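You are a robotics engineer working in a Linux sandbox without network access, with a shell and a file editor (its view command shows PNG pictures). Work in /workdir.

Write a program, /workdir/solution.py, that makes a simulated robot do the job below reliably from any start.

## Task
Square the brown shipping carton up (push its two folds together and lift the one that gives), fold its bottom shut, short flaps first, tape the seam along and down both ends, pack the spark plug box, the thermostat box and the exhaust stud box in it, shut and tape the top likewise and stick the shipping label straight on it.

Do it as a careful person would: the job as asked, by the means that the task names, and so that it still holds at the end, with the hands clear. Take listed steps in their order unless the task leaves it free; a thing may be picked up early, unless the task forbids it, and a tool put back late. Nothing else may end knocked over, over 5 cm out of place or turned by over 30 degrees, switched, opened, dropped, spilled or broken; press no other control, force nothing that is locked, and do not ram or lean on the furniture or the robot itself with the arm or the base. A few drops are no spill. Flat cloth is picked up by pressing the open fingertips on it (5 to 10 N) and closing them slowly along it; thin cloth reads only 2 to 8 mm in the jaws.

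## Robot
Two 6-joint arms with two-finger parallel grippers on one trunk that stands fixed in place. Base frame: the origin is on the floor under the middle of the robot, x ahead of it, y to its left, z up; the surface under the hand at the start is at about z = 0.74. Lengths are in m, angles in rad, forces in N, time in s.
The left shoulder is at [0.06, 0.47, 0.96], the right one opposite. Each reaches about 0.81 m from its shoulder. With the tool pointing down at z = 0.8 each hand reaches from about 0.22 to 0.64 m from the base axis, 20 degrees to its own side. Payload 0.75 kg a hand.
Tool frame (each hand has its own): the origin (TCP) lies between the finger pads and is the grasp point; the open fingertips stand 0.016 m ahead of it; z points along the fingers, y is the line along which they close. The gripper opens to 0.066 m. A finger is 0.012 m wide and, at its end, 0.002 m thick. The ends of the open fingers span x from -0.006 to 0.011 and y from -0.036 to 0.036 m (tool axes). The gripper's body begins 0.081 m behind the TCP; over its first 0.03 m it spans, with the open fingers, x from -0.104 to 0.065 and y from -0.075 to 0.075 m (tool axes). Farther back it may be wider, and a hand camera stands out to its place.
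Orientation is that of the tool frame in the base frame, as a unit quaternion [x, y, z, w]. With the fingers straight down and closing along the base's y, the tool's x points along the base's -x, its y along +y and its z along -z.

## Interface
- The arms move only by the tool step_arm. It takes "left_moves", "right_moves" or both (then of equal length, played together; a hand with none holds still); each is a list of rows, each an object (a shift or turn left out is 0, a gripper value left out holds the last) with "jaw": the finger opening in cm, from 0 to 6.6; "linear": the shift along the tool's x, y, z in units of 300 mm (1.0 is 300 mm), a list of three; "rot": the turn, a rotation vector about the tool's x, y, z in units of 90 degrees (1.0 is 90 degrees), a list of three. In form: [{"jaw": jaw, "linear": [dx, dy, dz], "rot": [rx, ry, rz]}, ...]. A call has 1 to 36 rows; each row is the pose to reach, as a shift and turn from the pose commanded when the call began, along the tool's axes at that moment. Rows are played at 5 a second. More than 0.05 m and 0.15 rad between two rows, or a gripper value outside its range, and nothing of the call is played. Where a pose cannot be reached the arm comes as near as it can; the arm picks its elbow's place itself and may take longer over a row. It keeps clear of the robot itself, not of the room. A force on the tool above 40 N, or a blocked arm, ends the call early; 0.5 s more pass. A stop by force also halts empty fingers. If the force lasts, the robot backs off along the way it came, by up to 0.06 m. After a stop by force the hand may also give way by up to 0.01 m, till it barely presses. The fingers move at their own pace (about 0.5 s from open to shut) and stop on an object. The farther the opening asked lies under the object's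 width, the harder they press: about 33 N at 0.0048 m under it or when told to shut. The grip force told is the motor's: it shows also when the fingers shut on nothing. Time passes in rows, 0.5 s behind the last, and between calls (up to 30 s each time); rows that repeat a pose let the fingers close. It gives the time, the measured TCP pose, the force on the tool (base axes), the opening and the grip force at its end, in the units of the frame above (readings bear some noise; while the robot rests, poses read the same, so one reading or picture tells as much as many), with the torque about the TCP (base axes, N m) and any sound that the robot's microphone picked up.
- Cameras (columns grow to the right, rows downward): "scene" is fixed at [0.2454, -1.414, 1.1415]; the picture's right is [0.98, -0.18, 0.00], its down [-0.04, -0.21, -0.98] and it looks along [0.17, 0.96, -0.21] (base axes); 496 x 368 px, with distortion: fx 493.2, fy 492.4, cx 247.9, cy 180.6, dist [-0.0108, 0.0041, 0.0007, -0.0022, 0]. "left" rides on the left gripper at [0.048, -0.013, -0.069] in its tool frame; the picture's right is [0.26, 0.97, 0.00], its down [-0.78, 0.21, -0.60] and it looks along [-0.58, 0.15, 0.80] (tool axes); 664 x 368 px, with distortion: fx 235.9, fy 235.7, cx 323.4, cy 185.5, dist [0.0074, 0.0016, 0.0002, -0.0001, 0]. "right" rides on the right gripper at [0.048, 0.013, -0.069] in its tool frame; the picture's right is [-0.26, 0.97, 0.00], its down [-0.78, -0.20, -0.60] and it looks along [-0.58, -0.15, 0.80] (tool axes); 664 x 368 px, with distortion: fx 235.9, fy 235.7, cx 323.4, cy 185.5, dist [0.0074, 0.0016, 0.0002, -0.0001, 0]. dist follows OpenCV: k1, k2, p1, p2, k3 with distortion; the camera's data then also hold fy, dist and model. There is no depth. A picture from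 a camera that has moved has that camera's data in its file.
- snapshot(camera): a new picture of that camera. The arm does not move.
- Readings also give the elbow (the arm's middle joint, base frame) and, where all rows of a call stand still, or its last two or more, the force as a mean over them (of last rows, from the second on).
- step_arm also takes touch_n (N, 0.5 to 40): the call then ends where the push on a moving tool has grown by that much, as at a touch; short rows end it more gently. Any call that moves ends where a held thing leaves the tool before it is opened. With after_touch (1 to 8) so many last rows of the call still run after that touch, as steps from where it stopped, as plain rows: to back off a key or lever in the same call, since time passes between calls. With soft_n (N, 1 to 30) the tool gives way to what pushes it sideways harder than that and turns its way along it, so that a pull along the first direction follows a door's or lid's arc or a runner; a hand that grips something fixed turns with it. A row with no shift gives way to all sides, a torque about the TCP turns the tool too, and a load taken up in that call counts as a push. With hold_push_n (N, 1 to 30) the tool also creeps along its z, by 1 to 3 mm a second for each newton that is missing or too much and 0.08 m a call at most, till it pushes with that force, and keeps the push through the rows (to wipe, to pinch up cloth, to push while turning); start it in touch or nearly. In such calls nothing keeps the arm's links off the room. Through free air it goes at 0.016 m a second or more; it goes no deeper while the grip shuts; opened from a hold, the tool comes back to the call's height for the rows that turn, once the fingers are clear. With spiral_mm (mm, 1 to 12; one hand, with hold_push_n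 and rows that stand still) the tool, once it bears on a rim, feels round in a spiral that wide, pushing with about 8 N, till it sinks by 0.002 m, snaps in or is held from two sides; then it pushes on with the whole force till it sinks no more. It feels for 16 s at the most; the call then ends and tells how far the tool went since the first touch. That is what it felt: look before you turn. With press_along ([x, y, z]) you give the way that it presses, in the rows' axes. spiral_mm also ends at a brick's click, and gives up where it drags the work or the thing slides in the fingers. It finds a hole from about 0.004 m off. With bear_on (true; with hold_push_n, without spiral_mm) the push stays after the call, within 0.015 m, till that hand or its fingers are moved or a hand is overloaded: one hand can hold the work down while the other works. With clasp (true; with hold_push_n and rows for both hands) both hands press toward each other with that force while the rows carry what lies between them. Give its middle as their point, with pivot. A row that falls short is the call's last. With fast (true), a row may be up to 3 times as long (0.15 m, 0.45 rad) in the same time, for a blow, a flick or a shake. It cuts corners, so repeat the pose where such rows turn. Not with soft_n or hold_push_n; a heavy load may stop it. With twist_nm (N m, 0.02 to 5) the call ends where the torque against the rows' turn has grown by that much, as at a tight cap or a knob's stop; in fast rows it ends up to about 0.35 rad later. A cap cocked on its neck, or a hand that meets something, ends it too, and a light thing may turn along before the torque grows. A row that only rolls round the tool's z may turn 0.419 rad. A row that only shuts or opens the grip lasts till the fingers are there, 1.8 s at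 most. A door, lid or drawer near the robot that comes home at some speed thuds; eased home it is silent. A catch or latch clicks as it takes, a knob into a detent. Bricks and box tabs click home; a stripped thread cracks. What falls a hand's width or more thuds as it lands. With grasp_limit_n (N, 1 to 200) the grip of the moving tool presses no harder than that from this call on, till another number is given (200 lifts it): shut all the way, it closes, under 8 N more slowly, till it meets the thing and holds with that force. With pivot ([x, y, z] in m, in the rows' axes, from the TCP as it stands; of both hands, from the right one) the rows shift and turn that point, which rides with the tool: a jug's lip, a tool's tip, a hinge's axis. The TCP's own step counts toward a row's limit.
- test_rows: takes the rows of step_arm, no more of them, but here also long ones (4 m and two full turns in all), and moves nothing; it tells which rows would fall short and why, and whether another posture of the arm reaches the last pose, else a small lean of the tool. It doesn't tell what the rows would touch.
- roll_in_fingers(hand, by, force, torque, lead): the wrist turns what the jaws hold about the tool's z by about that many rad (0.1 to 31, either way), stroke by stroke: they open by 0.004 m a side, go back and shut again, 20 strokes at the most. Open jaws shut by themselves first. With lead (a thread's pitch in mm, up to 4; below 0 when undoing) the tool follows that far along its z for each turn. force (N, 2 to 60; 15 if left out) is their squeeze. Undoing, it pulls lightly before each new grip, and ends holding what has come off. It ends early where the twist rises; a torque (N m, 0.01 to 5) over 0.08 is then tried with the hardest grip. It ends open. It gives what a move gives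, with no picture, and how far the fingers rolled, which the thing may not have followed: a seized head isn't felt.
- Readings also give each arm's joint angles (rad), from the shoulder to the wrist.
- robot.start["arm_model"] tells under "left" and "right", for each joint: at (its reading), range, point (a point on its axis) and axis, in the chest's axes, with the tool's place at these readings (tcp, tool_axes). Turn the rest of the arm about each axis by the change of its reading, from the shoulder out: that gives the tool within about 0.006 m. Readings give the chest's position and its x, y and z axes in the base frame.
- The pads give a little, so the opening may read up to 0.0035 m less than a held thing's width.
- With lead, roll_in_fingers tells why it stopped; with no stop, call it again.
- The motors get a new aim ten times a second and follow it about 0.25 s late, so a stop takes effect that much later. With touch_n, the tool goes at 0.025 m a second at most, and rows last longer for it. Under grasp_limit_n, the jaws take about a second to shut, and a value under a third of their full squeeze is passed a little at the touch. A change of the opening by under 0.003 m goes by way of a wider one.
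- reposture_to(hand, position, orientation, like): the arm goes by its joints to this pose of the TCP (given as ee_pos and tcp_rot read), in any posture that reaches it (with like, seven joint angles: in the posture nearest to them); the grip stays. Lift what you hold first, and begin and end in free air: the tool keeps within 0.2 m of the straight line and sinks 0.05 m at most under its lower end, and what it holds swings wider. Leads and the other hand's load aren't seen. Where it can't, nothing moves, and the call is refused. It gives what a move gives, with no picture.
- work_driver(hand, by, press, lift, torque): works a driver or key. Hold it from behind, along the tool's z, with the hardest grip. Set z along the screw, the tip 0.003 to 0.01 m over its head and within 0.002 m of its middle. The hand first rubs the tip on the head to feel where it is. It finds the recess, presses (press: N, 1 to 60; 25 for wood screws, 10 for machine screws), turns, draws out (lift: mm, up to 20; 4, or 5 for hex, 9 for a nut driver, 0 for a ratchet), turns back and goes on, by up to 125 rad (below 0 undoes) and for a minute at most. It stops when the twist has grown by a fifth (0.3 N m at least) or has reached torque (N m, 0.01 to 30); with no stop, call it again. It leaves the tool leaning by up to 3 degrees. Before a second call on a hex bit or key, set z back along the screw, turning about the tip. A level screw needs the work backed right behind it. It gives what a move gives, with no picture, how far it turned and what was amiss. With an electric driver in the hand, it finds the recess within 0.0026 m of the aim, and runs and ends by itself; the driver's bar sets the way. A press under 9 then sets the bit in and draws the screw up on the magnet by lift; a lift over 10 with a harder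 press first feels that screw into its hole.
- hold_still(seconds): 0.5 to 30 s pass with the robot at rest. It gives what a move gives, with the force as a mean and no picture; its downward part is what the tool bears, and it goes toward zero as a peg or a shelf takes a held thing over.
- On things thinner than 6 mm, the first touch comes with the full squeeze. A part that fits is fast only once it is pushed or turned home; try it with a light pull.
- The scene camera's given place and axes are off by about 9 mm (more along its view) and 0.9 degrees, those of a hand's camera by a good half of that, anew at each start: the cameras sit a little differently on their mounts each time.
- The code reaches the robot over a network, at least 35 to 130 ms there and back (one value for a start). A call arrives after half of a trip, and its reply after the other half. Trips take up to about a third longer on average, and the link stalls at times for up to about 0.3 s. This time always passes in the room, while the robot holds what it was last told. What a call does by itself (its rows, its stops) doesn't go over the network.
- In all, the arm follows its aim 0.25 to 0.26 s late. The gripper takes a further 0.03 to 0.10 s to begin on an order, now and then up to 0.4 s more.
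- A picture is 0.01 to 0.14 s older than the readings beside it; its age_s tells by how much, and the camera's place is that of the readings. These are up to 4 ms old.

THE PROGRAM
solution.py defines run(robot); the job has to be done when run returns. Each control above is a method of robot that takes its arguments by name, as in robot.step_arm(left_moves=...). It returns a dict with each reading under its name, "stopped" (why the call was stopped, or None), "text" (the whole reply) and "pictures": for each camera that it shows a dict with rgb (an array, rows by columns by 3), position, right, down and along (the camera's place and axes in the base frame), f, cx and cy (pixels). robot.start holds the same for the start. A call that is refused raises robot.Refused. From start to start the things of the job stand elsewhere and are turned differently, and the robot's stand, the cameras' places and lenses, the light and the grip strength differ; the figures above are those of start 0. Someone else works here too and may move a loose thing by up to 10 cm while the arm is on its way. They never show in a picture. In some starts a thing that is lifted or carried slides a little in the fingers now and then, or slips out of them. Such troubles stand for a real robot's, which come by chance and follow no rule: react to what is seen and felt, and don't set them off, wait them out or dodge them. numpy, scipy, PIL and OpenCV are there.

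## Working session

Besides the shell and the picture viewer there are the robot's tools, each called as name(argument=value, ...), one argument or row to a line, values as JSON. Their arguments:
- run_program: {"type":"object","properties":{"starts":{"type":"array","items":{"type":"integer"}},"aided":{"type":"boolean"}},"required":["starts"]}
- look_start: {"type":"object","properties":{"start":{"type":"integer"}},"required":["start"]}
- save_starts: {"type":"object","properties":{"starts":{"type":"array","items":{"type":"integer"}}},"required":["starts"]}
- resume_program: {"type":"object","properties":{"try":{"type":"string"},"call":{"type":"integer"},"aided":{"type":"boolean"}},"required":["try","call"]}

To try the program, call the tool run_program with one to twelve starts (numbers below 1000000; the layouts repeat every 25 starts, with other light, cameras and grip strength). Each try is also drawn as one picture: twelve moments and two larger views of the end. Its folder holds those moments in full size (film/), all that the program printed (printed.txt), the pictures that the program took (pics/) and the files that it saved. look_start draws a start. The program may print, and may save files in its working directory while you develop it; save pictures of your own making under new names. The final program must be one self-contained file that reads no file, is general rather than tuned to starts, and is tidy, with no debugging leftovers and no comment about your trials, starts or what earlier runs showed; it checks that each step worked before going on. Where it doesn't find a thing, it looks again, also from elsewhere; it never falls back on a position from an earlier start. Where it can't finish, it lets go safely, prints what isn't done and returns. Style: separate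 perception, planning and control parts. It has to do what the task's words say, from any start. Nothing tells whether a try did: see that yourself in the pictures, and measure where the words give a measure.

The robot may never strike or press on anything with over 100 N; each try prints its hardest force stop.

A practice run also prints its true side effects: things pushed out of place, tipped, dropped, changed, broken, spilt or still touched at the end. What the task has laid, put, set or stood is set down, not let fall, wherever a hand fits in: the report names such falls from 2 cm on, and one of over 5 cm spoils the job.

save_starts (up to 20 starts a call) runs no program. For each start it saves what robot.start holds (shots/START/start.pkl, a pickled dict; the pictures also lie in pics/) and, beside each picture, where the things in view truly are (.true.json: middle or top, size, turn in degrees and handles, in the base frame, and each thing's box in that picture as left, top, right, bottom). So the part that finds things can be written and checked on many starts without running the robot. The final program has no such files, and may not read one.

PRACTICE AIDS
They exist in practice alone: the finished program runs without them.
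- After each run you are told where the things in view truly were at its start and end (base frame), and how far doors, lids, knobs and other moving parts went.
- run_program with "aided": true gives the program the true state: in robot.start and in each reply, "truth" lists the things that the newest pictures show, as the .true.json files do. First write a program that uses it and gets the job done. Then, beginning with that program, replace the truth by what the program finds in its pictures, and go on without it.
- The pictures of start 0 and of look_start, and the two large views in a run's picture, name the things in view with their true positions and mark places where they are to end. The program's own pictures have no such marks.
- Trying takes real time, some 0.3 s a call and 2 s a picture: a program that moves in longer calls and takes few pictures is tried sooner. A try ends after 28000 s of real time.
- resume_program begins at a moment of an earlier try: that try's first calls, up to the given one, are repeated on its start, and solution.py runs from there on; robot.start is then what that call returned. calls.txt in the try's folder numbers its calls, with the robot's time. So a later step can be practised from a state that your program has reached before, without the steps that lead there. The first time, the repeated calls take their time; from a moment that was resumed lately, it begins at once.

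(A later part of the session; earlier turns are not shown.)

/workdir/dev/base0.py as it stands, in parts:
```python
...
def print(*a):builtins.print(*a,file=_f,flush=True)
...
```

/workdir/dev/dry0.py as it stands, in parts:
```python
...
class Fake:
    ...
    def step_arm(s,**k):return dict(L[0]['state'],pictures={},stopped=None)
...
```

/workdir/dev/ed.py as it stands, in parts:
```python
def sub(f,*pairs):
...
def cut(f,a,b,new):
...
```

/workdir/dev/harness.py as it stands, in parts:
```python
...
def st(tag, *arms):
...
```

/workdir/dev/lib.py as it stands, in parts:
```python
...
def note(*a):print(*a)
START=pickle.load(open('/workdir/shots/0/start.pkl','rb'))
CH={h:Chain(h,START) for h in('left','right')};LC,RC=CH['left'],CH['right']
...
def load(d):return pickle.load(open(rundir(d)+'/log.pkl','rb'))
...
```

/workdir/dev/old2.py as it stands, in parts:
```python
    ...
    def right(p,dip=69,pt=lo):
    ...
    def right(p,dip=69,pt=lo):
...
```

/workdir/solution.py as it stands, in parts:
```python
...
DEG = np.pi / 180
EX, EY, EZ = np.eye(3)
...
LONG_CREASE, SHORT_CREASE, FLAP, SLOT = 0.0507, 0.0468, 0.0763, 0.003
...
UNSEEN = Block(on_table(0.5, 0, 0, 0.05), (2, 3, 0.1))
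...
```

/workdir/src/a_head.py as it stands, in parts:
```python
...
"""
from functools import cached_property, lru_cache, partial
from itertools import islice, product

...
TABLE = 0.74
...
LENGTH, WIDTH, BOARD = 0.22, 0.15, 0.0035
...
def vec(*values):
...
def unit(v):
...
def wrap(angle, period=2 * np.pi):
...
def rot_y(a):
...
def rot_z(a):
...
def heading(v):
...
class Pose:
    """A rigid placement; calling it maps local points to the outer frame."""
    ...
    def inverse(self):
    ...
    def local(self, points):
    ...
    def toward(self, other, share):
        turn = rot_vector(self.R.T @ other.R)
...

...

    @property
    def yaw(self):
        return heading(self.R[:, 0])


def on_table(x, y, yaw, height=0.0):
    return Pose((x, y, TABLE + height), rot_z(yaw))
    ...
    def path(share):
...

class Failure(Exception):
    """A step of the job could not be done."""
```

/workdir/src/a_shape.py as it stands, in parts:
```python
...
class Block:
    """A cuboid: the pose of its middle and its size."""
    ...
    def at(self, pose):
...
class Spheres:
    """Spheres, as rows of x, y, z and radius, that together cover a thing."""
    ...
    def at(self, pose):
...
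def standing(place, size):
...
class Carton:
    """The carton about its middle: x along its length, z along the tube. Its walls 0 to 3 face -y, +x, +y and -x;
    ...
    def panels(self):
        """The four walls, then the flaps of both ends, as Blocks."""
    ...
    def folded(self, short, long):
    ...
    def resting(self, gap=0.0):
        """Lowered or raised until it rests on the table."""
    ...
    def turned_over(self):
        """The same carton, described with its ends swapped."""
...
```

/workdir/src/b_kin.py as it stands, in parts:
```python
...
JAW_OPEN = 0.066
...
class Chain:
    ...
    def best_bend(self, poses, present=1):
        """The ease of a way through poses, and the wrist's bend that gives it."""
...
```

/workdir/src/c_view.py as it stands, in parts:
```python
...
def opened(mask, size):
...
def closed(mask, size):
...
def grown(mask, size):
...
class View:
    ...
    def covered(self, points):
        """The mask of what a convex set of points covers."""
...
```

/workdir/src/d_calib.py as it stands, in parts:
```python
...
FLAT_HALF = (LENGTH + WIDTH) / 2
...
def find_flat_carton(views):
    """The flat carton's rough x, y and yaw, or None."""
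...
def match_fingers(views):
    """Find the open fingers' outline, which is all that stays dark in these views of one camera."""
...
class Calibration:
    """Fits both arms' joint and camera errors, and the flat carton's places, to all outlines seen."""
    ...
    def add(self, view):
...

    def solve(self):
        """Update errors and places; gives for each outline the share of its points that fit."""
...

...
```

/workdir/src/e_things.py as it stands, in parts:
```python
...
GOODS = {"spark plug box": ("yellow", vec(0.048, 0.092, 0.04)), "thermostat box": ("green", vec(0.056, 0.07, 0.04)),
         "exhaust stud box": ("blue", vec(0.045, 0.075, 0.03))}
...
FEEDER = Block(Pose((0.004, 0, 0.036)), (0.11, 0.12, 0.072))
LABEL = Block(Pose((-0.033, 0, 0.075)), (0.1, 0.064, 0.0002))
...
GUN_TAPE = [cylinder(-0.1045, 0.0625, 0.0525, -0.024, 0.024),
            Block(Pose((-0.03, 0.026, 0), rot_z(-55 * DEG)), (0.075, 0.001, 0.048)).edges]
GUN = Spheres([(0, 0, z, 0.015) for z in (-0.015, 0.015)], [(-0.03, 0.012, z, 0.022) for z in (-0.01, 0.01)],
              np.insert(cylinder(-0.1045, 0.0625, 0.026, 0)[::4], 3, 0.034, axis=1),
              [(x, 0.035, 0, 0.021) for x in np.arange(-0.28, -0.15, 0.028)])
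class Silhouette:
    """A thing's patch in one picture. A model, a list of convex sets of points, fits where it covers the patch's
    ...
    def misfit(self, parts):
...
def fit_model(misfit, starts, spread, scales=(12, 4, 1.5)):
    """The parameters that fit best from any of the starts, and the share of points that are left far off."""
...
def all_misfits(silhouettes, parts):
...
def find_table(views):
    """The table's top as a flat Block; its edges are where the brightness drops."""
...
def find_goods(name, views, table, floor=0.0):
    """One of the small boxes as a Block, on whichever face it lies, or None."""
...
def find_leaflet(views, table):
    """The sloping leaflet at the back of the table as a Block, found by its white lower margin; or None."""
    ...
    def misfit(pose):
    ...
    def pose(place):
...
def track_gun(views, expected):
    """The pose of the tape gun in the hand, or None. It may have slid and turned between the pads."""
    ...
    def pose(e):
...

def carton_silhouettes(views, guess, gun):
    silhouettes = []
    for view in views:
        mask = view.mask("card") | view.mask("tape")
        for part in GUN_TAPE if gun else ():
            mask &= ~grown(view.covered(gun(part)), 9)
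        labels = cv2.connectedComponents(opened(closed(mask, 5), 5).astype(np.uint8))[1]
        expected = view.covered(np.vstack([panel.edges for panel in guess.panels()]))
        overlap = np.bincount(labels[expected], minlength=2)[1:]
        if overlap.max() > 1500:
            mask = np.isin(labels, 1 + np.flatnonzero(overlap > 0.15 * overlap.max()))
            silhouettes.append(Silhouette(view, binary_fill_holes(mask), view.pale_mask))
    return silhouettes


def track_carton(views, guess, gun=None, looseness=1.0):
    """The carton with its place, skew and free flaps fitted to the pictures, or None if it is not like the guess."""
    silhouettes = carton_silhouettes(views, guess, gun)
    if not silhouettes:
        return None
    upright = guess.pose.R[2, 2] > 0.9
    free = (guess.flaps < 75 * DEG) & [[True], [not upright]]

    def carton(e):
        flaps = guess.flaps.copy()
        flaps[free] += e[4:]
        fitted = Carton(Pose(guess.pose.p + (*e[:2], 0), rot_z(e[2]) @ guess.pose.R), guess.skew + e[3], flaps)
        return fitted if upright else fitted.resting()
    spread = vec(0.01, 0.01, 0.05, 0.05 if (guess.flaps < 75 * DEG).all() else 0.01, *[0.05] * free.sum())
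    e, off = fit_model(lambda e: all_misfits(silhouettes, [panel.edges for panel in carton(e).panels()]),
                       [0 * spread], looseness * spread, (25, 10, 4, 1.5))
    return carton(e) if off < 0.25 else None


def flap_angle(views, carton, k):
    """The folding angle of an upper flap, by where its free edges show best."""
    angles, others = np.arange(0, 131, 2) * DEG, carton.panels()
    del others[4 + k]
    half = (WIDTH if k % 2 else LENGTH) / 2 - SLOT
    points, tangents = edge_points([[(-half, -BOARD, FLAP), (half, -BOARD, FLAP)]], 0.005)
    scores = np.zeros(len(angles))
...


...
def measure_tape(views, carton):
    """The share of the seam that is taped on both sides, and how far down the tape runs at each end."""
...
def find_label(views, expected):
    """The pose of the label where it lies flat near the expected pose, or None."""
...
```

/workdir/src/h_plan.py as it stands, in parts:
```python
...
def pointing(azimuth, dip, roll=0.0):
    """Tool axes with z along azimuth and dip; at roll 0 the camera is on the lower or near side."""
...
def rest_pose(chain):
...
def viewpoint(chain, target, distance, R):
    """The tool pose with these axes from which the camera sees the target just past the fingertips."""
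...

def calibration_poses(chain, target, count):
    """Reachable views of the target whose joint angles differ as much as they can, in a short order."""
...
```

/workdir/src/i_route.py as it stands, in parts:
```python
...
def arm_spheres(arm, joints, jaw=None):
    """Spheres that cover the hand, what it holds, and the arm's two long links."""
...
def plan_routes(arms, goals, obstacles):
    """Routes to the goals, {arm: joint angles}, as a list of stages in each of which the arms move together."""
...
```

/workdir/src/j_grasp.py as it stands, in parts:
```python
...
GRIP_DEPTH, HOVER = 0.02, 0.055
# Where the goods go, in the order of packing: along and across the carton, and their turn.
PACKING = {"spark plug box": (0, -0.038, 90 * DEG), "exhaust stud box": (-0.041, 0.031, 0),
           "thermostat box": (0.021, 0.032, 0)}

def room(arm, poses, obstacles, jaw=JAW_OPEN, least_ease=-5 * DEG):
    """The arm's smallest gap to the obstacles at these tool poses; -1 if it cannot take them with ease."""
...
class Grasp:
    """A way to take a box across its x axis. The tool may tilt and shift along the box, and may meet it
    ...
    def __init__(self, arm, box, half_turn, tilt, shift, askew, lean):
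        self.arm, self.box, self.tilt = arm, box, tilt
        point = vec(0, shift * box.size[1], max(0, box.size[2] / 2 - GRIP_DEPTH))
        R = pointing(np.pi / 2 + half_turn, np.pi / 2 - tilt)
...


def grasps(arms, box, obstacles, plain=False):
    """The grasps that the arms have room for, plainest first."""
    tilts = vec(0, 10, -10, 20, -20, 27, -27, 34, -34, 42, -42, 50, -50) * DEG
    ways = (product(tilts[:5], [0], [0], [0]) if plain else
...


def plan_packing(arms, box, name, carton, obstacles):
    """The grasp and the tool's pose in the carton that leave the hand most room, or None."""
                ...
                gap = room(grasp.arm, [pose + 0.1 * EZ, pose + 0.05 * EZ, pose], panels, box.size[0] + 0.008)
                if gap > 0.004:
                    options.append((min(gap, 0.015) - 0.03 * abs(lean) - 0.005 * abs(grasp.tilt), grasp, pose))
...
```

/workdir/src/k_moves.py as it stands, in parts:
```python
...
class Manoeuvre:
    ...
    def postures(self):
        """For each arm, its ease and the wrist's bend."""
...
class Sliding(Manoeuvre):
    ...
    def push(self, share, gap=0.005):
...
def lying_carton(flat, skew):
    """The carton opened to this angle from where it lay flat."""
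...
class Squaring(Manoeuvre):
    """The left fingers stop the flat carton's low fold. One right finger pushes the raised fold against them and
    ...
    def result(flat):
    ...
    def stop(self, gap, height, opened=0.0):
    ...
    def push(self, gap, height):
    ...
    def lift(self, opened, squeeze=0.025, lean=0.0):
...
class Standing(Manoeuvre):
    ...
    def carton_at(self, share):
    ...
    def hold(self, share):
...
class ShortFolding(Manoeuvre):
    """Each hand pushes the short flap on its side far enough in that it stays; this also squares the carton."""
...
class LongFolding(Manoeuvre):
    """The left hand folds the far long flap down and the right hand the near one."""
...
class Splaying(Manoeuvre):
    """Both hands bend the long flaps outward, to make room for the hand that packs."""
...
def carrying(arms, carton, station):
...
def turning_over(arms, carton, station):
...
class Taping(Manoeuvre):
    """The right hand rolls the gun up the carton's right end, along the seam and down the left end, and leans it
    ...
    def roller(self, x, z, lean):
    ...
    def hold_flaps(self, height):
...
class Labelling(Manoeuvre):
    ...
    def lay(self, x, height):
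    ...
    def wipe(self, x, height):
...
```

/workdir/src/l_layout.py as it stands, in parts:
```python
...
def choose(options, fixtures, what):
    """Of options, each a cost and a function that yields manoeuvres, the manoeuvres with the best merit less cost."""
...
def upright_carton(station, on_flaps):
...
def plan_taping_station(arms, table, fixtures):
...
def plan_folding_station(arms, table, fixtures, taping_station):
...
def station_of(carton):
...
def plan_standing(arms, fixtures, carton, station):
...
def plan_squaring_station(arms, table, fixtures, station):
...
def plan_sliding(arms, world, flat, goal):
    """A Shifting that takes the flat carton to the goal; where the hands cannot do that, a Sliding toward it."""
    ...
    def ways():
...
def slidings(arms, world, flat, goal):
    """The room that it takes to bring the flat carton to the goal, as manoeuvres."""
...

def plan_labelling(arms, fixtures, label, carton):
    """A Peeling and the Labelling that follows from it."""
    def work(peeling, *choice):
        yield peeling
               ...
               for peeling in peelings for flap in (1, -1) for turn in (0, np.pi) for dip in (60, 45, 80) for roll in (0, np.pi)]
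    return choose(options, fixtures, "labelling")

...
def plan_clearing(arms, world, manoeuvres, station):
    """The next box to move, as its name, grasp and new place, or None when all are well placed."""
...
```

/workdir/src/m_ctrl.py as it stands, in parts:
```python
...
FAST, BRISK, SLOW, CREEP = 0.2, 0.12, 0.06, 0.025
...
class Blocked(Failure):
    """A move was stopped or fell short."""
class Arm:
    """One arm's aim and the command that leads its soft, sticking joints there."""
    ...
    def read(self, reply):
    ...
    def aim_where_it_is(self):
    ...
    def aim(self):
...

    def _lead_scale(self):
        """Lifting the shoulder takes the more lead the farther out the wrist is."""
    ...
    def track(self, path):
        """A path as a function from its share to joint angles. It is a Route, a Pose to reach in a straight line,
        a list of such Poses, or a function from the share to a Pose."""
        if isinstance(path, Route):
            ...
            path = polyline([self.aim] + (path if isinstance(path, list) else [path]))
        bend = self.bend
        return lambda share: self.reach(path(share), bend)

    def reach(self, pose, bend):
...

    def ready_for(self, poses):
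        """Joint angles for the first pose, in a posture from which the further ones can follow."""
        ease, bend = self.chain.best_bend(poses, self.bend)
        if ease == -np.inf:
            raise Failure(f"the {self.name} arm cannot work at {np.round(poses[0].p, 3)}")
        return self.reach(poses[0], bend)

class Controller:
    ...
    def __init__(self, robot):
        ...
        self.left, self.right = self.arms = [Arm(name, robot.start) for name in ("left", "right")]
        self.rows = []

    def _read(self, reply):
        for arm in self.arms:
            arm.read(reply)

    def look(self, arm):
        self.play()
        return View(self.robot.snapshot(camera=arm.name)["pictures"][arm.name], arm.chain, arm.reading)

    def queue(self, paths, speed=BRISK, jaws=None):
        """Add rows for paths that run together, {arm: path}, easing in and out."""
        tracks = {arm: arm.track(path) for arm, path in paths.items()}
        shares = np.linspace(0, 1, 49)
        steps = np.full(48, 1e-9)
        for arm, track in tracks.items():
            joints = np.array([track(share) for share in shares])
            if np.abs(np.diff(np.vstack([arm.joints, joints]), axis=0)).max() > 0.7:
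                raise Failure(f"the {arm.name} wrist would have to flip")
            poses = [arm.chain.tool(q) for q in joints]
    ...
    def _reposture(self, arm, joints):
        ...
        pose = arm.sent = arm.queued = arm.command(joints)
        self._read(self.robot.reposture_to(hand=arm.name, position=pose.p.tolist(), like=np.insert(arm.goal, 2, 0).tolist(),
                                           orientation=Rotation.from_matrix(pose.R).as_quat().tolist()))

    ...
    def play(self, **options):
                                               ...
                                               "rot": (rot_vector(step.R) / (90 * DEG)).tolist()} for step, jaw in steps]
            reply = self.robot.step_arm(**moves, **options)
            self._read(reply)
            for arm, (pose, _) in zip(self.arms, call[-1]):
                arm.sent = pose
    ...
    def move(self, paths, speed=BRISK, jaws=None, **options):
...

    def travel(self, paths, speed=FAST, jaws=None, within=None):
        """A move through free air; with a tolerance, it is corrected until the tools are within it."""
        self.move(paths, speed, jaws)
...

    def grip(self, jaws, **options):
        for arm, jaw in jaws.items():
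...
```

```bash
cd /workdir; export OMP_NUM_THREADS=1; cat > /tmp/a.py <<'E'
exec(open('/workdir/dev/lib.py').read())
arms=L,R=[Arm(n,START) for n in CH]
def best(K,size,along,across,turn,arm=L):
    box=standing((.4,.3,0),size);o=[]
    for tilt,h,h2,lean in product((0,10,-10,20,-20),(0,np.pi),(0,),range(-20,21,5)):
        g=Grasp(arm,box,h,tilt*DEG,0,0,0);foot=K.pose@Pose((along,across,-SHORT_CREASE),rot_z(turn+h2));le=Pose(EX*np.sign(lean)*size[0]/2)
        P=foot@le@Pose(R=rot_y(lean*DEG))@Pose(EZ*size[2]/2-le.p)@g.hold
        r=room(arm,[P+.1*EZ,P+.05*EZ,P],K.panels(),size[0]+.008);o.append((min(r,.015)-.03*abs(lean)*DEG,round(r*1e3),tilt,lean))
    return max(o)[1:]
for st in((.36,.02,-75),(.39,0,-67),(.39,.04,-67),(.39,.04,-80)):
    K=upright_carton(on_table(st[0],st[1],st[2]*DEG),False).folded(0,Splaying.REST)
    print(st,[best(K,GOODS[n][1],*PACKING[n]) for n in PACKING],'alt',[best(K,GOODS['exhaust stud box'][1],*p) for p in((-.035,.031,0),(-.04,.034,np.pi/2),(.04,.034,np.pi/2),(.04,.031,0))],[best(K,GOODS['thermostat box'][1],*p) for p in((.028,.032,0),(-.04,.034,np.pi/2),(.04,.034,np.pi/2),(-.022,.031,0))])
E
python3 /tmp/a.py
```

```text
(0.36, 0.02, -75) [(6, 10, 15), (11, 10, 10), (20, 10, -5)] alt [(15, 10, 10), (2, 0, -10), (1, -10, -10), (12, 10, -10)] [(14, 10, -5), (5, 0, -15), (3, -10, -15), (20, 10, 5)]
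(0.39, 0, -67) [(6, 10, 15), (0, 10, 5), (19, 10, -10)] alt [(6, 10, 5), (2, 0, -10), (2, 20, -15), (14, 20, -15)] [(15, 20, -10), (5, 0, -15), (2, 20, -15), (9, 10, 0)]
(0.39, 0.04, -67) [(6, 10, 15), (11, 10, 10), (20, 10, -5)] alt [(15, 10, 10), (2, 0, -10), (2, 20, -15), (12, 10, -10)] [(14, 10, -5), (5, 0, -15), (3, -10, -15), (20, 10, 5)]
(0.39, 0.04, -80) [(6, 10, 15), (11, 10, 10), (20, 10, -5)] alt [(15, 10, 10), (2, 0, -10), (1, -10, -10), (12, 10, -10)] [(14, 10, -5), (5, 0, -15), (3, -10, -15), (20, 10, 5)]
```

```bash
cd /workdir; export OMP_NUM_THREADS=1; cat > /tmp/e.py <<'E'
exec(open('/workdir/dev/ed.py').read())
sub('src/j_grasp.py','(-0.041, 0.031, 0)','(0.041, 0.031, 0)','(0.021, 0.032, 0)','(-0.025, 0.032, 0)','if gap > 0.004:','if gap > -0.002:')
sub('src/a_head.py','''class Failure(''','''def span(function, start, end):
    """The path along which a function's argument goes from start to end."""
    return lambda share: function(start + share * (end - start))


class Failure(''')
sub('src/h_plan.py','''def calibration_poses''','''def plan_view(arm, target, distance, obstacles, azimuth=None, dip=68 * DEG):
    """A tool pose with room to spare that sees the target from about this far, by default from the arm's own side."""
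    azimuth = heading(target - arm.chain.shoulder) if azimuth is None else azimuth
    changes = product((0, 0.25, -0.25, 0.5, -0.5, 0.9, -0.9), (0, 0.17, -0.17, 0.35, -0.35), (0, 0.6, -0.6), (0, 0.04, -0.04, 0.09))
    for turn, tilt, roll, back in sorted(changes, key=lambda change: np.abs(change) @ (1, 1.3, 1.5, 7)):
        pose = viewpoint(arm.chain, target, distance + back, pointing(azimuth + turn, dip + tilt, roll))
        if room(arm, [pose], obstacles, least_ease=2 * DEG) > 0.04:
            return pose
    raise Failure(f"the {arm.name} hand cannot look at {np.round(target, 2)}")


def calibration_poses''')
# tracking of the carton: several guesses, and displaced starts
cut('src/e_things.py','def carton_silhouettes','def flap_angle','''def carton_silhouettes(views, guess, gun):
    silhouettes = []
    for view in views:
        mask = view.mask("card") | view.mask("tape")
        for part in GUN_TAPE if gun else ():
            mask &= ~grown(view.covered(gun(part)), 9)
        labels = cv2.connectedComponents(opened(closed(mask, 5), 5).astype(np.uint8))[1]
        expected = view.covered(np.vstack([panel.edges for panel in guess.panels()]))
        overlap = np.bincount(labels[expected], minlength=2)[1:]
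        if overlap.max() > 1500:
            mask = np.isin(labels, 1 + np.flatnonzero(overlap > 0.15 * overlap.max()))
            silhouettes.append(Silhouette(view, binary_fill_holes(mask), view.pale_mask))
    return silhouettes


def fit_carton(silhouettes, guess, looseness):
    """The carton with its place, skew and free flaps fitted, and the share of points that are left far off."""
    free = (guess.flaps < 75 * DEG) & [[True], [not guess.upright]]

    def carton(e):
        flaps = guess.flaps.copy()
        flaps[free] += e[4:]
        fitted = Carton(Pose(guess.pose.p + (*e[:2], 0), rot_z(e[2]) @ guess.pose.R), guess.skew + e[3], flaps)
        return fitted if guess.upright else fitted.resting()
    spread = vec(*vec(0.01, 0.01, 0.05) * looseness, 0.05 if (guess.flaps < 75 * DEG).all() else 0.01, *[0.05] * free.sum())
    e, off = fit_model(lambda e: all_misfits(silhouettes, [panel.edges for panel in carton(e).panels()]),
                       [0 * spread], spread, (25 * looseness, 10, 4, 1.5))
    return carton(e), off


def track_carton(views, guesses, gun):
    """The carton as fitted from the best of some guesses, or None if it is like none of them."""
    silhouettes, fits = carton_silhouettes(views, guesses[0], gun), [(None, 0.25)]
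    for looseness, guess in product((1, 5), guesses) if silhouettes else ():
        fits.append(fit_carton(silhouettes, guess, looseness))
        if fits[-1][1] < 0.1:
            break
    return min(fits, key=lambda fit: fit[1])[0]


''')
sub('src/a_shape.py','''    @property
    def top(self):''','''    @property
    def upright(self):
        return self.pose.R[2, 2] > 0.9

    @property
    def top(self):''')
sub('src/d_calib.py','''    def solve(self):''','''    def relocate(self, views):
        """Take up views of the flat carton, which may have moved; gives whether it was found."""
        for place in (self.places[-1], find_flat_carton(views)):
            if place is not None:
                self.places.append(place)
                count = sum([self.add(view) for view in views])
                if count and self.solve()[-count:].max() > 0.6:
                    return True
                del self.places[-1], self.outlines[len(self.outlines) - count:]
        return False

    def solve(self):''')
# controller
sub('src/m_ctrl.py','''        self.rows = []

    def _read(self, reply):
        for arm in self.arms:
            arm.read(reply)
''','''        self.rows = []
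        self.heard = ""

    def _call(self, control, **arguments):
        try:
            reply = control(**arguments)
        except self.robot.Refused as refusal:
            self.halt()
            raise Failure(str(refusal)) from None
        for arm in self.arms:
            arm.read(reply)
        self.heard += str(reply.get("heard", ""))
        return reply

    def halt(self):
        self.rows = []
        for arm in self.arms:
            arm.aim_where_it_is()
''','''        self._read(self.robot.reposture_to(hand=arm.name, position=pose.p.tolist(), like=np.insert(arm.goal, 2, 0).tolist(),
                                           orientation=Rotation.from_matrix(pose.R).as_quat().tolist()))''','''        self._call(self.robot.reposture_to, hand=arm.name, position=pose.p.tolist(), like=np.insert(arm.goal, 2, 0).tolist(),
                   orientation=Rotation.from_matrix(pose.R).as_quat().tolist())''','''            reply = self.robot.step_arm(**moves, **options)
            self._read(reply)
''','''            reply = self._call(self.robot.step_arm, **moves, **options)
''','''                for arm in self.arms:
                    arm.aim_where_it_is()
                raise Blocked(trouble)''','''                self.halt()
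                raise Blocked(trouble)''','''        a list of such Poses, or a function from the share to a Pose."""''','''        a list of such Poses, or a function from the share to a Pose, which is joined from the present aim."""''','''        bend = self.bend
        return lambda share: self.reach(path(share), bend)''','''        bend, offset = self.bend, self.aim.p - path(0).p
        return lambda share: self.reach(path(share) + (1 - share) * offset, bend)''','''    def grip(self''','''    def press(self, paths, rounds, speed=SLOW):
        """A move against a load. The aim keeps its lead on the path, and gains as much as the tool stays behind."""
        leads = {arm: arm.aim.p - path(0).p for arm, path in paths.items()}
        self.move({arm: lambda share, arm=arm: paths[arm](share) + leads[arm] for arm in paths}, speed)
        for _ in range(rounds):
            self.move({arm: path(1) + np.clip(arm.lag, -0.025, 0.025) for arm, path in paths.items()}, CREEP)

    def grip(self''','''    def _lead_scale''','''    @property
    def lag(self):
        return self.aim.p - self.pose.p

    def _lead_scale''')
E
python3 /tmp/e.py
cat >> src/m_ctrl.py <<'E'

class Pilot(Controller):
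    """Takes the hands from place to place, round the things of the world."""

    def __init__(self, robot, world):
        super().__init__(robot)
        self.world = world

    def go(self, ways, speed=FAST, jaws=None, within=None):
        """Bring each arm to the first of its poses, {arm: poses}, in a posture that suits them all."""
        for arm, jaw in (jaws or {}).items():
            arm.jaw = jaw
        goals = {arm: arm.ready_for(poses) for arm, poses in ways.items()}
        for stage in plan_routes(self.arms, goals, self.world.obstacles()):
            self.travel(stage, speed, within=within)

    def begin(self, ways, speed=FAST, jaws=None, within=None):
        """Like go, with an idle arm taken out of the way."""
        self.go({**{arm: [rest_pose(arm.chain)] for arm in self.arms}, **ways}, speed, jaws, within)

    def retreat(self, arms, back, up):
        """Draw the tools back along their axes and up, or as much of that as they can."""
        for share in (1, 0.6, 0.3):
            goals = {arm: arm.aim + share * (up * EZ - back * arm.aim.R[:, 2]) for arm in arms}
            if all(arm.chain.ease([arm.aim, goal], arm.bend) > -np.inf for arm, goal in goals.items()):
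                return self.move(goals)

    def touch_table(self, poses):
        """Lower the fingertips onto the table at these poses; gives how much higher than planned each met it."""
        self.travel({arm: pose + 0.014 * EZ for arm, pose in poses.items()}, BRISK, within=0.001)
        self.move({arm: pose - 0.005 * EZ for arm, pose in poses.items()}, CREEP)
        return [(arm.pose.p - pose.p)[2] for arm, pose in poses.items()]

    def clasp(self, plan, squeeze):
        """Close both hands on a thing until together they stay this far behind their aims; gives the aims' gap."""
        self.travel({arm: plan.clasp(arm, 0, 0.012) + 0.008 * EZ for arm in self.arms}, BRISK, within=0.002)
        self.queue({arm: plan.clasp(arm, 0, 0.01) for arm in self.arms}, SLOW)
        inward, gap = unit(plan.clasp(self.left, 0, 0).p - plan.clasp(self.left, 0, 0.01).p), 0.003 - squeeze / 2
        for _ in range(6):
            self.move({arm: plan.clasp(arm, 0, gap) for arm in self.arms}, CREEP)
            missing = squeeze - (self.left.lag - self.right.lag) @ inward
            if abs(missing) < 0.0025:
                return gap
            gap -= missing / 2
        raise Failure("the carton is not between the hands")
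E
cat > src/n_look.py <<'E'


# =============================================================================
# Looking: the hands' cameras are brought to where they see what is wanted
# =============================================================================

class Lookout:
    """Takes the pictures that keep the World up to date."""

    def __init__(self, pilot, world):
        self.pilot, self.world = pilot, world
        self.left, self.right = self.arms = pilot.arms
        self.calibration = None

    def look_from(self, poses):
        self.pilot.go({arm: [pose] for arm, pose in poses.items()}, jaws=dict.fromkeys(poses, JAW_OPEN))
        return [self.pilot.look(arm) for arm in poses]

    def watch(self, target, arms, distance=0.33, azimuth=None, dip=68 * DEG):
        obstacles = self.world.obstacles() + [arm_spheres(arm, arm.joints) for arm in self.arms if arm not in arms]
        return self.look_from({arm: plan_view(arm, target, distance, obstacles, azimuth, dip) for arm in arms})

    def overview(self, roll=0.0):
        """Pictures of the whole table from above, left and right by turns."""
        return [view for y in (0.45, 0.2) for view in self.look_from(
            {arm: Pose((0.34, y * arm.chain.side - 0.07, 1.07), pointing(0, 104 * DEG, roll * arm.chain.side)) for arm in self.arms})]

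    def search(self, what, find, views):
        """What a finder makes of these pictures or, failing that, of more that are taken all over the table."""
        places = [(self.left, 0.42, 0.28), (self.right, 0.45, -0.55), (self.left, 0.5, 0.05), (self.left, 0.3, 0.1),
                  (self.right, 0.5, -0.2), (self.right, 0.3, -0.2), (self.right, 0.45, 0.0)]
        found = find(views)
        while found is None and places:
            arm, x, y = places.pop(0)
            found = find(self.watch(vec(x, y, TABLE), [arm], dip=85 * DEG))
        if found is None:
            raise Failure(f"the {what} is nowhere to be seen")
        return found

    def calibrate(self):
        """Fit the arms' errors to views of the flat carton; gives the views."""
        for roll in (0.0, 0.6, -0.6):
            self.calibration = calibration = Calibration([arm.chain for arm in self.arms])
            views = self.overview(roll)
            place = find_flat_carton(views[1::2])
            if place is None:
                continue
            calibration.places.append(place)
            for view in views[1:]:
                calibration.add(view)
            for arm in self.arms:
                target = vec(np.clip(place[0], 0.37, 0.46), max(place[1], -0.25) + 0.03 * arm.chain.side, TABLE)
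                for pose in calibration_poses(arm.chain, target, 6):
                    self.pilot.begin({arm: [pose]})
                    views.append(self.pilot.look(arm))
                    calibration.add(views[-1])
                calibration.fingers.append(match_fingers([view for view in views if view.chain is arm.chain]))
            fits = calibration.solve()
            note("calibration", fits.round(2))
            good = [found.view.chain for (found, _), fit in zip(calibration.outlines, fits) if fit > 0.6]
            if min(good.count(arm.chain) for arm in self.arms) >= 4:
                return views
        raise Failure("the flat carton is not seen well enough")

    def survey(self):
        world, views = self.world, self.calibrate()
        near = self.look_from({self.left: Pose((0.36, 0.22, 1.0), pointing(-20 * DEG, 100 * DEG)),
                               self.right: Pose((0.38, -0.52, 1.0), pointing(0, 108 * DEG))})
        views += near
        table = world.table = find_table(views)
        world.leaflet = find_leaflet(views, table)
        world.gun = self.search("tape gun", partial(find_gun, table=table), near[1:])
        world.feeder = self.search("label feeder", partial(find_feeder, table=table), views)
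        for name in GOODS:
            world.goods[name] = self.search(name, partial(find_goods, name, table=table), views)
        world.carton = lying_carton(self.calibration.carton, 2 * DEG)

    def flat_carton(self, expected, views=None):
        """The pose of the flat carton, which should lie about as expected."""
        self.calibration.places.append(vec(*expected.p[:2], expected.yaw))
        self.world.carton = lying_carton(expected, 2 * DEG)
        flat = self.search("flat carton", lambda views: self.calibration.carton if self.calibration.relocate(views) else None,
                           views or self.watch(expected.p, self.arms, 0.32, dip=72 * DEG))
        self.world.carton = lying_carton(flat, 2 * DEG)
        probe("flat")
        return flat

    def carton(self, *guesses):
        """The carton as it is now. It should be like one of the guesses, or as it was."""
        guesses = [*guesses, self.world.carton]
        self.world.carton = guesses[0]
        target = vec(*guesses[0].pose.p[:2], guesses[0].pose.p[2] - 0.02)
        for distance, dip in ((0.35, 62), (0.42, 72), (0.36, 50)):
            found = track_carton(self.watch(target, self.arms, distance, dip=dip * DEG), guesses, self.world.gun)
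            if found:
                self.world.carton = found
                probe("carton")
                return found
        raise Failure("the carton is not recognised")

    def confirm_carton(self, arms):
        """A last look before the hands touch the carton, in case somebody has moved it."""
        carton = self.world.carton
        silhouettes = carton_silhouettes([self.pilot.look(arm) for arm in arms], carton, self.world.gun)
        probe("confirm", [np.mean(s.misfit([panel.edges for panel in carton.panels()]) > 20).round(2) for s in silhouettes])

    def goods(self, name):
        """One of the small boxes, looked at anew from close by."""
        place = self.world.goods[name].pose.p
        arm = min(self.arms, key=lambda arm: np.linalg.norm(arm.chain.shoulder - place) - 0.1 * arm.chain.side)
        box = self.search(name, partial(find_goods, name, table=self.world.table), self.watch(place, [arm], 0.25, dip=85 * DEG))
        self.world.goods[name] = box
        probe(name)
        return box

    def gun(self):
        views = self.watch(self.world.gun((-0.15, 0.04, 0)), [self.right], 0.3, azimuth=0.0, dip=104 * DEG)
        self.world.gun = self.search("tape gun", partial(find_gun, table=self.world.table), views)
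        probe("gun")
        return self.world.gun

    def gun_in_hand(self, plan):
        """The tool's pose in the frame of the gun that it holds."""
        expected = self.right.pose @ plan.grip.inverse()
        views = self.watch(expected((-0.08, 0.04, 0)), [self.left], 0.3, azimuth=plan.top.yaw, dip=50 * DEG)
        gun = track_gun(views + [self.pilot.look(self.right)], expected)
        probe("held gun", gun, expected)
        return (gun or expected).inverse() @ self.right.pose

    def tape(self):
        """The share of the upper seam that is taped, and how far the tape runs down each end."""
        carton = self.carton()
        obstacles, yaw = self.world.obstacles(), carton.pose.yaw
        views = self.look_from({arm: plan_view(arm, carton.top((-0.1 * arm.chain.side, 0, -0.03)), 0.22, obstacles, azimuth, 60 * DEG)
                                for arm, azimuth in zip(self.arms, (yaw, yaw + np.pi - 0.4))})
        return measure_tape(views, carton)

    def label_on_feeder(self):
        world = self.world
        views = self.watch(world.feeder(LABEL.pose.p), [self.left], 0.24, dip=75 * DEG)
        world.feeder = self.search("label feeder", partial(find_feeder, table=world.table), views)
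        label = self.search("label", partial(find_label, expected=world.feeder @ LABEL.pose), views)
        probe("label", label)
        return label
E
cat > src/p_job.py <<'E'


# =============================================================================
# The job
# =============================================================================

class Job:
    """The steps of the job. Each looks before it acts and checks its result, so that it can be tried again."""

    def __init__(self, robot):
        self.world = World()
        self.pilot = Pilot(robot, self.world)
        self.lookout = Lookout(self.pilot, self.world)
        self.left, self.right = self.arms = self.pilot.arms
        self.squaring_station = self.folding_station = self.taping_station = self.gun_home = None
        self.manoeuvres, self.packed = [], []
        self.squeeze = 0.022

    def steps(self):
        closing = [("fold the short flaps", self.fold_short_flaps), ("fold the long flaps", self.fold_long_flaps),
                   ("tape the seam", self.tape_seam)]
        return [("look over the table", self.lay_out), ("square the carton up", self.square_up),
                ("stand the carton up", self.stand_up), *((f"{what} of the bottom", step) for what, step in closing),
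                ("turn the carton over", self.turn_over), ("spread the top flaps", self.splay),
                *((f"pack the {name}", partial(self.pack, name)) for name in PACKING),
                *((f"{what} of the top", step) for what, step in closing), ("stick the label on", self.stick_label)]

    def insist(self, step, tries=4):
        for left in reversed(range(tries)):
            try:
                return step()
            except Failure as trouble:
                note("TROUBLE", trouble, where())
                self.withdraw()
                if not left:
                    raise

    def withdraw(self):
        """Draw the hands away from whatever they were doing."""
        self.pilot.halt()
        for arm in self.arms:
            with suppress(Failure):
                self.pilot.retreat([arm], 0.04, 0.03)

    # ---- making room

    def lay_out(self):
        self.lookout.survey()
        world, arms = self.world, self.arms
        self.gun_home = world.gun
        self.taping_station, taping = plan_taping_station(arms, world.table, world.furniture)
        self.folding_station, folding = plan_folding_station(arms, world.table, world.fixtures, self.taping_station)
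        self.squaring_station, squaring = plan_squaring_station(arms, world.table, world.fixtures, self.folding_station)
        self.manoeuvres = taping + folding + squaring
        probe("survey")

    def clear_table(self, manoeuvres):
        """Put aside the boxes that are in the way of these manoeuvres."""
        for _ in range(8):
            plan = plan_clearing(self.arms, self.world, manoeuvres, self.folding_station)
            if not plan:
                return
            name, grasp, place = plan
            grasp = grasp.adapted(self.lookout.goods(name))
            if grasp:
                self.take(name, grasp)
                self.set_down(grasp.arm, place.pose @ grasp.hold, HOVER, JAW_OPEN)
                self.world.goods[name] = place
                self.world.carried = None
                probe(name)
        raise Failure("the boxes do not stay out of the way")

    def take(self, name, grasp):
        pilot, arm = self.pilot, grasp.arm
        pilot.begin({arm: [grasp.pose + HOVER * EZ, grasp.pose]}, jaws={arm: JAW_OPEN}, within=0.003)
        seen = find_goods(name, [pilot.look(arm)], self.world.table)
        probe(name, seen)
        if seen and not grasp.adapted(seen):
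            self.world.goods[name] = seen
            raise Failure(f"the {name} has been moved")
        pilot.travel({arm: grasp.pose}, SLOW, within=0.002)
        pilot.grip({arm: 0.0})
        if abs(arm.opening - grasp.box.size[0]) > 0.007:
            pilot.grip({arm: JAW_OPEN})
            raise Failure(f"the fingers missed the {name}")
        self.world.carried = name
        pilot.move({arm: grasp.pose + HOVER * EZ})
        arm.load = Block(grasp.hold.inverse(), grasp.box.size + 0.01).spheres

    def set_down(self, arm, pose, height, jaw):
        self.pilot.go({arm: [pose + height * EZ, pose]}, within=0.003)
        self.pilot.travel({arm: pose + 0.045 * EZ}, BRISK, within=0.002)
        self.pilot.move({arm: pose}, SLOW)
        self.pilot.grip({arm: jaw})
        arm.load = Spheres()
        self.pilot.move({arm: [pose @ Pose(-0.025 * EZ), pose + height * EZ]})

    # ---- erecting the carton

    def place_flat_carton(self):
        """Slide the flat carton to where both hands can work on it; gives its pose."""
        world, pilot, flat = self.world, self.pilot, self.lookout.calibration.carton
        for _ in range(7):
            self.clear_table(self.manoeuvres + list(slidings(self.arms, world, flat, self.squaring_station)))
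            flat = self.lookout.flat_carton(flat)
            shift, turn = flat.gap(self.squaring_station)
            if shift < 0.02 and turn < 5 * DEG:
                return flat
            plan = plan_sliding(self.arms, world, flat, self.squaring_station)
            pilot.begin(plan.ways, jaws=plan.jaws)
            self.lookout.confirm_carton(plan.ways)
            if isinstance(plan, Shifting):
                self.bear(plan, 0.008, [(1, SLOW)])
                pilot.retreat(self.arms, 0.0, 0.05)
            else:
                arm, way = plan.arm, plan.ways[plan.arm]
                pilot.travel({arm: way[1] + 0.012 * EZ}, BRISK, within=0.002)
                pilot.queue({arm: [way[1], plan.push(0)]}, SLOW)
                pilot.move({arm: plan.push}, SLOW)
                pilot.move({arm: [plan.push(1, 0.015), way[-1]]})
            flat = plan.goal
        raise Failure("the flat carton does not slide into place")

    def square_up(self):
        pilot, (left, right) = self.pilot, self.arms
        flat = self.place_flat_carton()
        plan = Squaring(self.arms, flat)
        pilot.begin(plan.ways, jaws=plan.jaws)
        self.lookout.confirm_carton([left])
        left_height, right_height = pilot.touch_table({left: plan.stop(0.011, 0), right: plan.push(0.014, 0)})
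        pilot.move({left: plan.stop(0.001, left_height - 0.001)}, CREEP)
        pilot.travel({right: plan.push(0.008, right_height + 0.008)}, CREEP, within=0.001)
        pilot.move({right: plan.push(-0.011, right_height + 0.009)}, CREEP)
        met = flat.local(right.pose(plan.LIFTING_TIP))[0] - FLAT_HALF
        probe("state", "met", round(met, 4), round(left_height, 4), round(right_height, 4))
        felt = Squaring(self.arms, flat @ Pose((met, 0, right_height)))
        self.squeeze += 0.003
        pilot.move({right: felt.push(-self.squeeze, 0.019)}, CREEP / 2)
        probe("state", "squeezed")
        for start, end in pairwise(vec(6, 20, 45, 75, 94) * DEG):
            pilot.move({left: plan.stop(0.001, left_height + 0.002 * min(1.5, end) - 0.001, end),
                        right: span(partial(felt.lift, squeeze=self.squeeze), start, end)}, SLOW)
            probe("state", "lift")
        pilot.queue({right: span(lambda lean: felt.lift(94 * DEG, lean=lean), 0, 31 * DEG)}, SLOW)
        pilot.move({right: felt.bend(0)}, CREEP)
        pilot.queue({left: plan.ways[left][-1]})
        for stage in range(5):
            pilot.move({right: span(felt.bend, stage, stage + 1)}, SLOW)
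            probe("state", "bend")
        pilot.retreat([right], 0.0, 0.06)
        if self.lookout.carton(Squaring.result(flat)).skew < 50 * DEG:
            raise Failure("the carton has not stayed open")

    def stand_up(self):
        pilot, carton = self.pilot, self.world.carton
        plan = plan_standing(self.arms, self.world.fixtures, carton, self.folding_station)
        arm, way = plan.arm, plan.ways[plan.arm]
        pilot.begin(plan.ways, jaws=plan.jaws)
        self.lookout.confirm_carton([arm])
        pilot.travel({arm: way[1]}, SLOW, within=0.002)
        pilot.queue({arm: plan.hold(0)}, SLOW, jaws={arm: 0.012})
        pilot.grip({arm: 0.0})
        probe("state", "pinched", arm.name, arm.opening)
        try:
            pilot.move({arm: plan.hold})
            pilot.move({arm: plan.hold(1) - 0.013 * EZ}, CREEP)
            probe("state", "stood")
        finally:
            pilot.grip({arm: 0.04})
        pilot.move({arm: way[-1]})
        if not self.lookout.carton(plan.carton_at(1).resting()).upright:
            raise Failure("the carton does not stand")

    # ---- moving it between the hands

    def bear(self, plan, squeeze, legs):
        """Clasp the carton, take it through the plan's stages, each leg at its speed, and let go."""
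        gap, start = self.pilot.clasp(plan, squeeze), 0
        probe("state", "clasped", round(gap, 4))
        for end, speed in legs:
            self.pilot.move({arm: span(partial(plan.clasp, arm, gap=gap), start, end) for arm in self.arms}, speed)
            probe("state", "borne")
            start = end
        self.pilot.move({arm: plan.ways[arm][-1] for arm in self.arms}, SLOW)

    def bring_to(self, station, within=0.02):
        """Carry the upright carton to a station, unless it is there; gives the carton."""
        for _ in range(3):
            carton = self.world.carton
            shift, turn = station_of(carton).gap(station)
            if max(shift, 0.2 * turn) < within:
                return carton
            plan = carrying(self.arms, carton, station)
            self.pilot.begin(plan.ways, jaws=plan.jaws)
            self.lookout.confirm_carton([self.left])
            self.bear(plan, 0.01, [(1, SLOW)])
            self.lookout.carton(plan.cartons[-1].resting())
        raise Failure("the carton does not follow the hands")

    def turn_over(self):
        plan = turning_over(self.arms, self.bring_to(self.taping_station, 0.03), self.folding_station)
        self.pilot.begin(plan.ways, jaws=plan.jaws)
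        self.lookout.confirm_carton([self.left])
        self.bear(plan, 0.016, [(1, SLOW), (5, BRISK), (6, CREEP)])
        if self.lookout.carton(plan.cartons[-1].turned_over().resting()).flaps[1].min() < 75 * DEG:
            raise Failure("the carton has not turned over")

    # ---- flaps

    def swing_flaps(self, plan, start, end, rounds=0):
        paths = {arm: span(partial(plan.push, arm), start, end) for arm in self.arms}
        self.pilot.press(paths, rounds) if rounds else self.pilot.move(paths, SLOW)
        probe("state", "swing", round(end / DEG))

    def reach_flaps(self, plan):
        self.pilot.begin(plan.ways, jaws=plan.jaws)
        self.lookout.confirm_carton([self.left])
        self.pilot.travel({arm: way[1] for arm, way in plan.ways.items()}, BRISK, within=0.002)

    def fold_short_flaps(self):
        carton = self.bring_to(self.folding_station, 0.03)
        plan = ShortFolding(self.arms, carton)
        self.reach_flaps(plan)
        self.pilot.queue({arm: plan.push(arm, 0) for arm in self.arms}, SLOW)
        self.swing_flaps(plan, 0, np.pi / 2, 2)
        self.swing_flaps(plan, np.pi / 2, plan.OVERBEND, 2)
        self.swing_flaps(plan, plan.OVERBEND, 70 * DEG)
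        self.pilot.retreat(self.arms, 0.06, 0.0)
        self.lookout.carton(Carton(carton.pose, np.pi / 2, carton.flaps).folded(np.pi / 2, carton.flaps[0, 0]))

    def fold_long_flaps(self):
        carton = self.bring_to(self.folding_station, 0.03)
        plan = LongFolding(self.arms, carton)
        self.reach_flaps(plan)
        for start, end in pairwise((plan.start, 0, 100 * DEG, 40 * DEG)):
            self.swing_flaps(plan, start, end)
        self.pilot.retreat(self.arms, 0.0, 0.04)
        if self.lookout.carton(carton.folded(np.pi / 2, 40 * DEG)).flaps[0].min() < 25 * DEG:
            raise Failure("a long flap has sprung open")

    def splay(self):
        carton = self.bring_to(self.folding_station)
        plan = Splaying(self.arms, carton)
        self.reach_flaps(plan)
        self.pilot.queue({arm: plan.push(arm, 0) for arm in self.arms}, SLOW)
        self.swing_flaps(plan, 0, plan.OVERBEND, 1)
        self.swing_flaps(plan, plan.OVERBEND, -30 * DEG)
        self.pilot.retreat(self.arms, 0.0, 0.05)
        if self.lookout.carton(carton.folded(0, plan.REST)).flaps[0, ::2].max() > -35 * DEG:
            raise Failure("a long flap has not stayed out")

    # ---- packing

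    def pack(self, name):
        world = self.world
        box = self.lookout.goods(name)
        plan = plan_packing(self.arms[:1], box, name, world.carton, world.obstacles(box))
        if not plan:
            self.clear_table(self.manoeuvres)
            raise Failure(f"the {name} could not be packed from where it was")
        grasp, pose = plan
        self.take(name, grasp)
        self.set_down(grasp.arm, pose, 0.16, box.size[0] + 0.008)
        del world.goods[name]
        world.carried = None
        seen = find_goods(name, [self.pilot.look(grasp.arm)], world.table, 2 * BOARD)
        probe(name, seen, "packed")

    # ---- taping

    def tape_seam(self):
        plan = Taping(self.arms, self.bring_to(self.taping_station, 0.015))
        self.take_gun(plan)
        try:
            self.lay_tape(plan)
        finally:
            self.return_gun()
        cover, tails = self.lookout.tape()
        note("TAPE", cover, tails)

    def take_gun(self, plan):
        pilot, arm = self.pilot, self.right
        pose = self.lookout.gun() @ Taping.GRIP
        pilot.go({arm: [pose @ Pose(-0.06 * EZ), pose]}, jaws={arm: 0.044}, bend=plan.postures[arm][1])
        pilot.look(arm)
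        pilot.travel({arm: pose}, SLOW, within=0.001)
        pilot.grip({arm: 0.0})
        probe("state", "gun", arm.opening)
        if abs(arm.opening - 0.022) > 0.004:
            pilot.grip({arm: 0.044})
            raise Failure("the fingers missed the tape gun's handle")
        pilot.move({arm: pose + 0.06 * EZ}, SLOW)
        arm.load, self.gun_home, self.world.gun = GUN.at(Taping.GRIP.inverse()), self.world.gun, None

    def return_gun(self):
        pilot, arm, pose = self.pilot, self.right, self.gun_home @ Taping.GRIP
        pilot.begin({arm: [pose + 0.07 * EZ, pose]}, BRISK, bend=arm.bend)
        pilot.move({arm: pose + 0.04 * EZ}, SLOW)
        with suppress(Blocked):
            pilot.move({arm: pose + 0.001 * EZ}, CREEP / 2, touch_n=15)
        probe("state", "gun down", (arm.pose.p - pose.p).round(3))
        pilot.grip({arm: 0.044})
        arm.load, self.world.gun = Spheres(), self.gun_home
        pilot.move({arm: arm.aim @ Pose(-0.05 * EZ)}, SLOW)

    def lay_tape(self, plan):
        pilot, (left, right) = self.pilot, self.arms
        pilot.go({right: plan.ways[right]}, BRISK, within=0.002)
        plan = Taping(self.arms, self.world.carton, self.lookout.gun_in_hand(plan))
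        pilot.go({left: plan.ways[left]}, within=0.002)
        pilot.move({left: plan.hold_flaps(0)}, SLOW)
        pilot.grip({left: 0.04})
        pilot.press({left: span(plan.hold_flaps, 0, -0.003)}, 3)
        self.world.carton = self.world.carton.folded(np.pi / 2, np.pi / 2)
        pilot.travel({right: plan.roller(*plan.START)}, SLOW, within=0.002)
        pilot.heard = ""
        self.roll(plan, plan.UP_AND_OVER)
        pilot.retreat([left], 0.03, 0.02)
        pilot.go(plan.steadying.ways, jaws=plan.steadying.jaws, within=0.002)
        pilot.press({left: span(plan.steady, 0.02, 0)}, 3)
        self.roll(plan, plan.ALONG, SLOW)
        height = self.roll(plan, plan.OVER_THE_EDGE)
        x, z, lean = plan.OVER_THE_EDGE[-1]
        while height > 3 - plan.TAIL and z > -plan.TAIL:
            z -= min(12, height + plan.TAIL)
            height = self.roll(plan, [(x, z, lean)])
        self.roll(plan, plan.CUT + plan.AWAY[:1])
        pilot.move({right: plan.roller(*plan.AWAY[1])})
        pilot.retreat([left], 0.0, 0.03)

    def roll(self, plan, stations, speed=CREEP):
        """Take the roller through stations, steering it back onto the seam; gives its height over the top in mm."""
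        for station in stations:
            aside = 0.8 * np.clip(self.right.lag @ plan.top.R[:, 1], -0.012, 0.012)
            self.pilot.move({self.right: plan.roller(*station) + aside * plan.top.R[:, 1]}, speed)
            probe("roller", plan, station)
        return 1000 * plan.top.local((self.right.pose @ plan.grip.inverse()).p)[2]

    # ---- the label

    def stick_label(self):
        pilot, world = self.pilot, self.world
        peeling, plan = plan_labelling(self.arms, world, self.lookout.label_on_feeder())
        holder, wiper, way = peeling.arm, plan.wiper, peeling.ways[peeling.arm]
        pilot.begin(peeling.ways, jaws=peeling.jaws, within=0.002)
        pilot.look(holder)
        pilot.travel({holder: way[1]}, SLOW, within=0.001)
        pilot.grip({holder: 0.0})
        pilot.move({holder: way[2:]}, CREEP)
        pilot.look(holder)
        holder.load = Block(peeling.hold.inverse() @ Pose(-0.02 * EZ), LABEL.size + 0.04 * EZ).spheres
        pilot.go(plan.ways, BRISK, jaws=plan.jaws, within=0.001)
        pilot.look(holder)
        pilot.look(wiper)
        pilot.move({holder: [plan.lay(-0.022, 0.045), plan.lay(-0.031, 0.025), plan.lay(-0.035, 0.008)]}, CREEP)
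        pilot.travel({wiper: plan.wipe(0.035, 0.015)}, within=0.002)
        pilot.move({wiper: plan.wipe(0.035, -0.003)}, CREEP)
        pilot.move({wiper: plan.wipe(0.01, -0.003)}, CREEP)
        holder.load = Spheres()
        pilot.move({holder: plan.lay(-0.035, 0.012)}, CREEP, jaws={holder: 0.008})
        pilot.queue({holder: plan.lay(-0.07, 0.016)}, CREEP)
        pilot.move({holder: plan.ways[holder][-1]})
        pilot.move({wiper: plan.wipe(-0.044, -0.003)}, CREEP)
        pilot.move({wiper: [plan.wipe(-0.044, 0.02), plan.wipe(0.11, 0.08)]})
        probe("label", find_label(self.lookout.watch(plan.spot.p, [wiper], 0.22, dip=85 * DEG), plan.spot), plan.spot)
        pilot.begin({})
E
cat > src/f_world.py <<'E'


class World:
    """What is known of the things on the table. The tape gun is not listed while held, nor a box once packed."""

    def __init__(self):
        self.table = self.leaflet = self.feeder = self.gun = self.carton = self.carried = None
        self.goods = {}

    @property
    def furniture(self):
        return ROBOT_STAND + [thing for thing in (self.leaflet, self.feeder and FEEDER.at(self.feeder)) if thing]

    @property
    def fixtures(self):
        """The things that are to stay where they are."""
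        return self.furniture + ([GUN.at(self.gun)] if self.gun else [])

    def obstacles(self, but=None, carton=None):
        if not self.carton:
            return ROBOT_STAND + UNSEEN
        goods = [box for name, box in self.goods.items() if box is not but and name != self.carried]
        return [TABLE_TOP, LABEL.at(self.feeder), *self.fixtures, *(carton or self.carton).panels(), *goods]
E
cat > /tmp/e.py <<'E'
exec(open('/workdir/dev/ed.py').read())
sub('src/a_head.py','from functools','from contextlib import suppress\nfrom functools','islice, product','islice, pairwise, product')
sub('src/j_grasp.py','''        self.arm, self.box, self.tilt = arm, box, tilt
''','''        self.arm, self.box, self.tilt, self.way = arm, box, tilt, (half_turn, tilt, shift, askew, lean)
''','''

def grasps(''','''
    def adapted(self, box):
        """The same grasp on the box as it is seen now, or None if that is not about where it was."""
        turn = wrap(box.pose.yaw - self.box.pose.yaw, np.pi)
        if (box.size != self.box.size).any() or max(np.linalg.norm(box.pose.p - self.box.pose.p), 0.08 * abs(turn)) > 0.014:
            return None
        return Grasp(self.arm, Block(Pose(box.pose.p, rot_z(turn) @ self.box.pose.R), box.size), *self.way)


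def grasps(''')
sub('src/k_moves.py','''    CUT = [''','''    TAIL = 58
    CUT = [''')
sub('src/m_ctrl.py','''    def ready_for(self, poses):
        """Joint angles for the first pose, in a posture from which the further ones can follow."""
        ease, bend = self.chain.best_bend(poses, self.bend)
        if ease == -np.inf:
            raise Failure(f"the {self.name} arm cannot work at {np.round(poses[0].p, 3)}")
''','''    def ready_for(self, poses, bend=None):
        """Joint angles for the first pose, in a posture from which the further ones can follow."""
        if not bend or self.chain.ease(poses, bend) == -np.inf:
            ease, bend = self.chain.best_bend(poses, self.bend)
            if ease == -np.inf:
                raise Failure(f"the {self.name} arm cannot work at {np.round(poses[0].p, 3)}")
''','jaws=None, within=None):\n        """Bring','jaws=None, within=None, bend=None):\n        """Bring','arm.ready_for(poses)','arm.ready_for(poses, bend)','jaws=None, within=None):\n        """Like','jaws=None, within=None, bend=None):\n        """Like','speed, jaws, within)','speed, jaws, within, bend)')
sub('src/l_layout.py','def plan_labelling(arms, fixtures, label, carton):\n    """A Peeling and the Labelling that follows from it."""\n','def plan_labelling(arms, world, label):\n    """A Peeling and the Labelling that follows from it."""\n    carton = world.carton\n\n','return choose(options, fixtures, "labelling")','return choose(options, ROBOT_STAND, "labelling")')
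E
python3 /tmp/e.py; python3 -V; python3 -m pyflakes --version; cat src/*.py > /tmp/all.py; python3 -m py_compile /tmp/all.py; wc /tmp/all.py
```

```text
Python 3.13.15
  2538  14274 121973 /tmp/all.py
python3.13: No module named pyflakes
```

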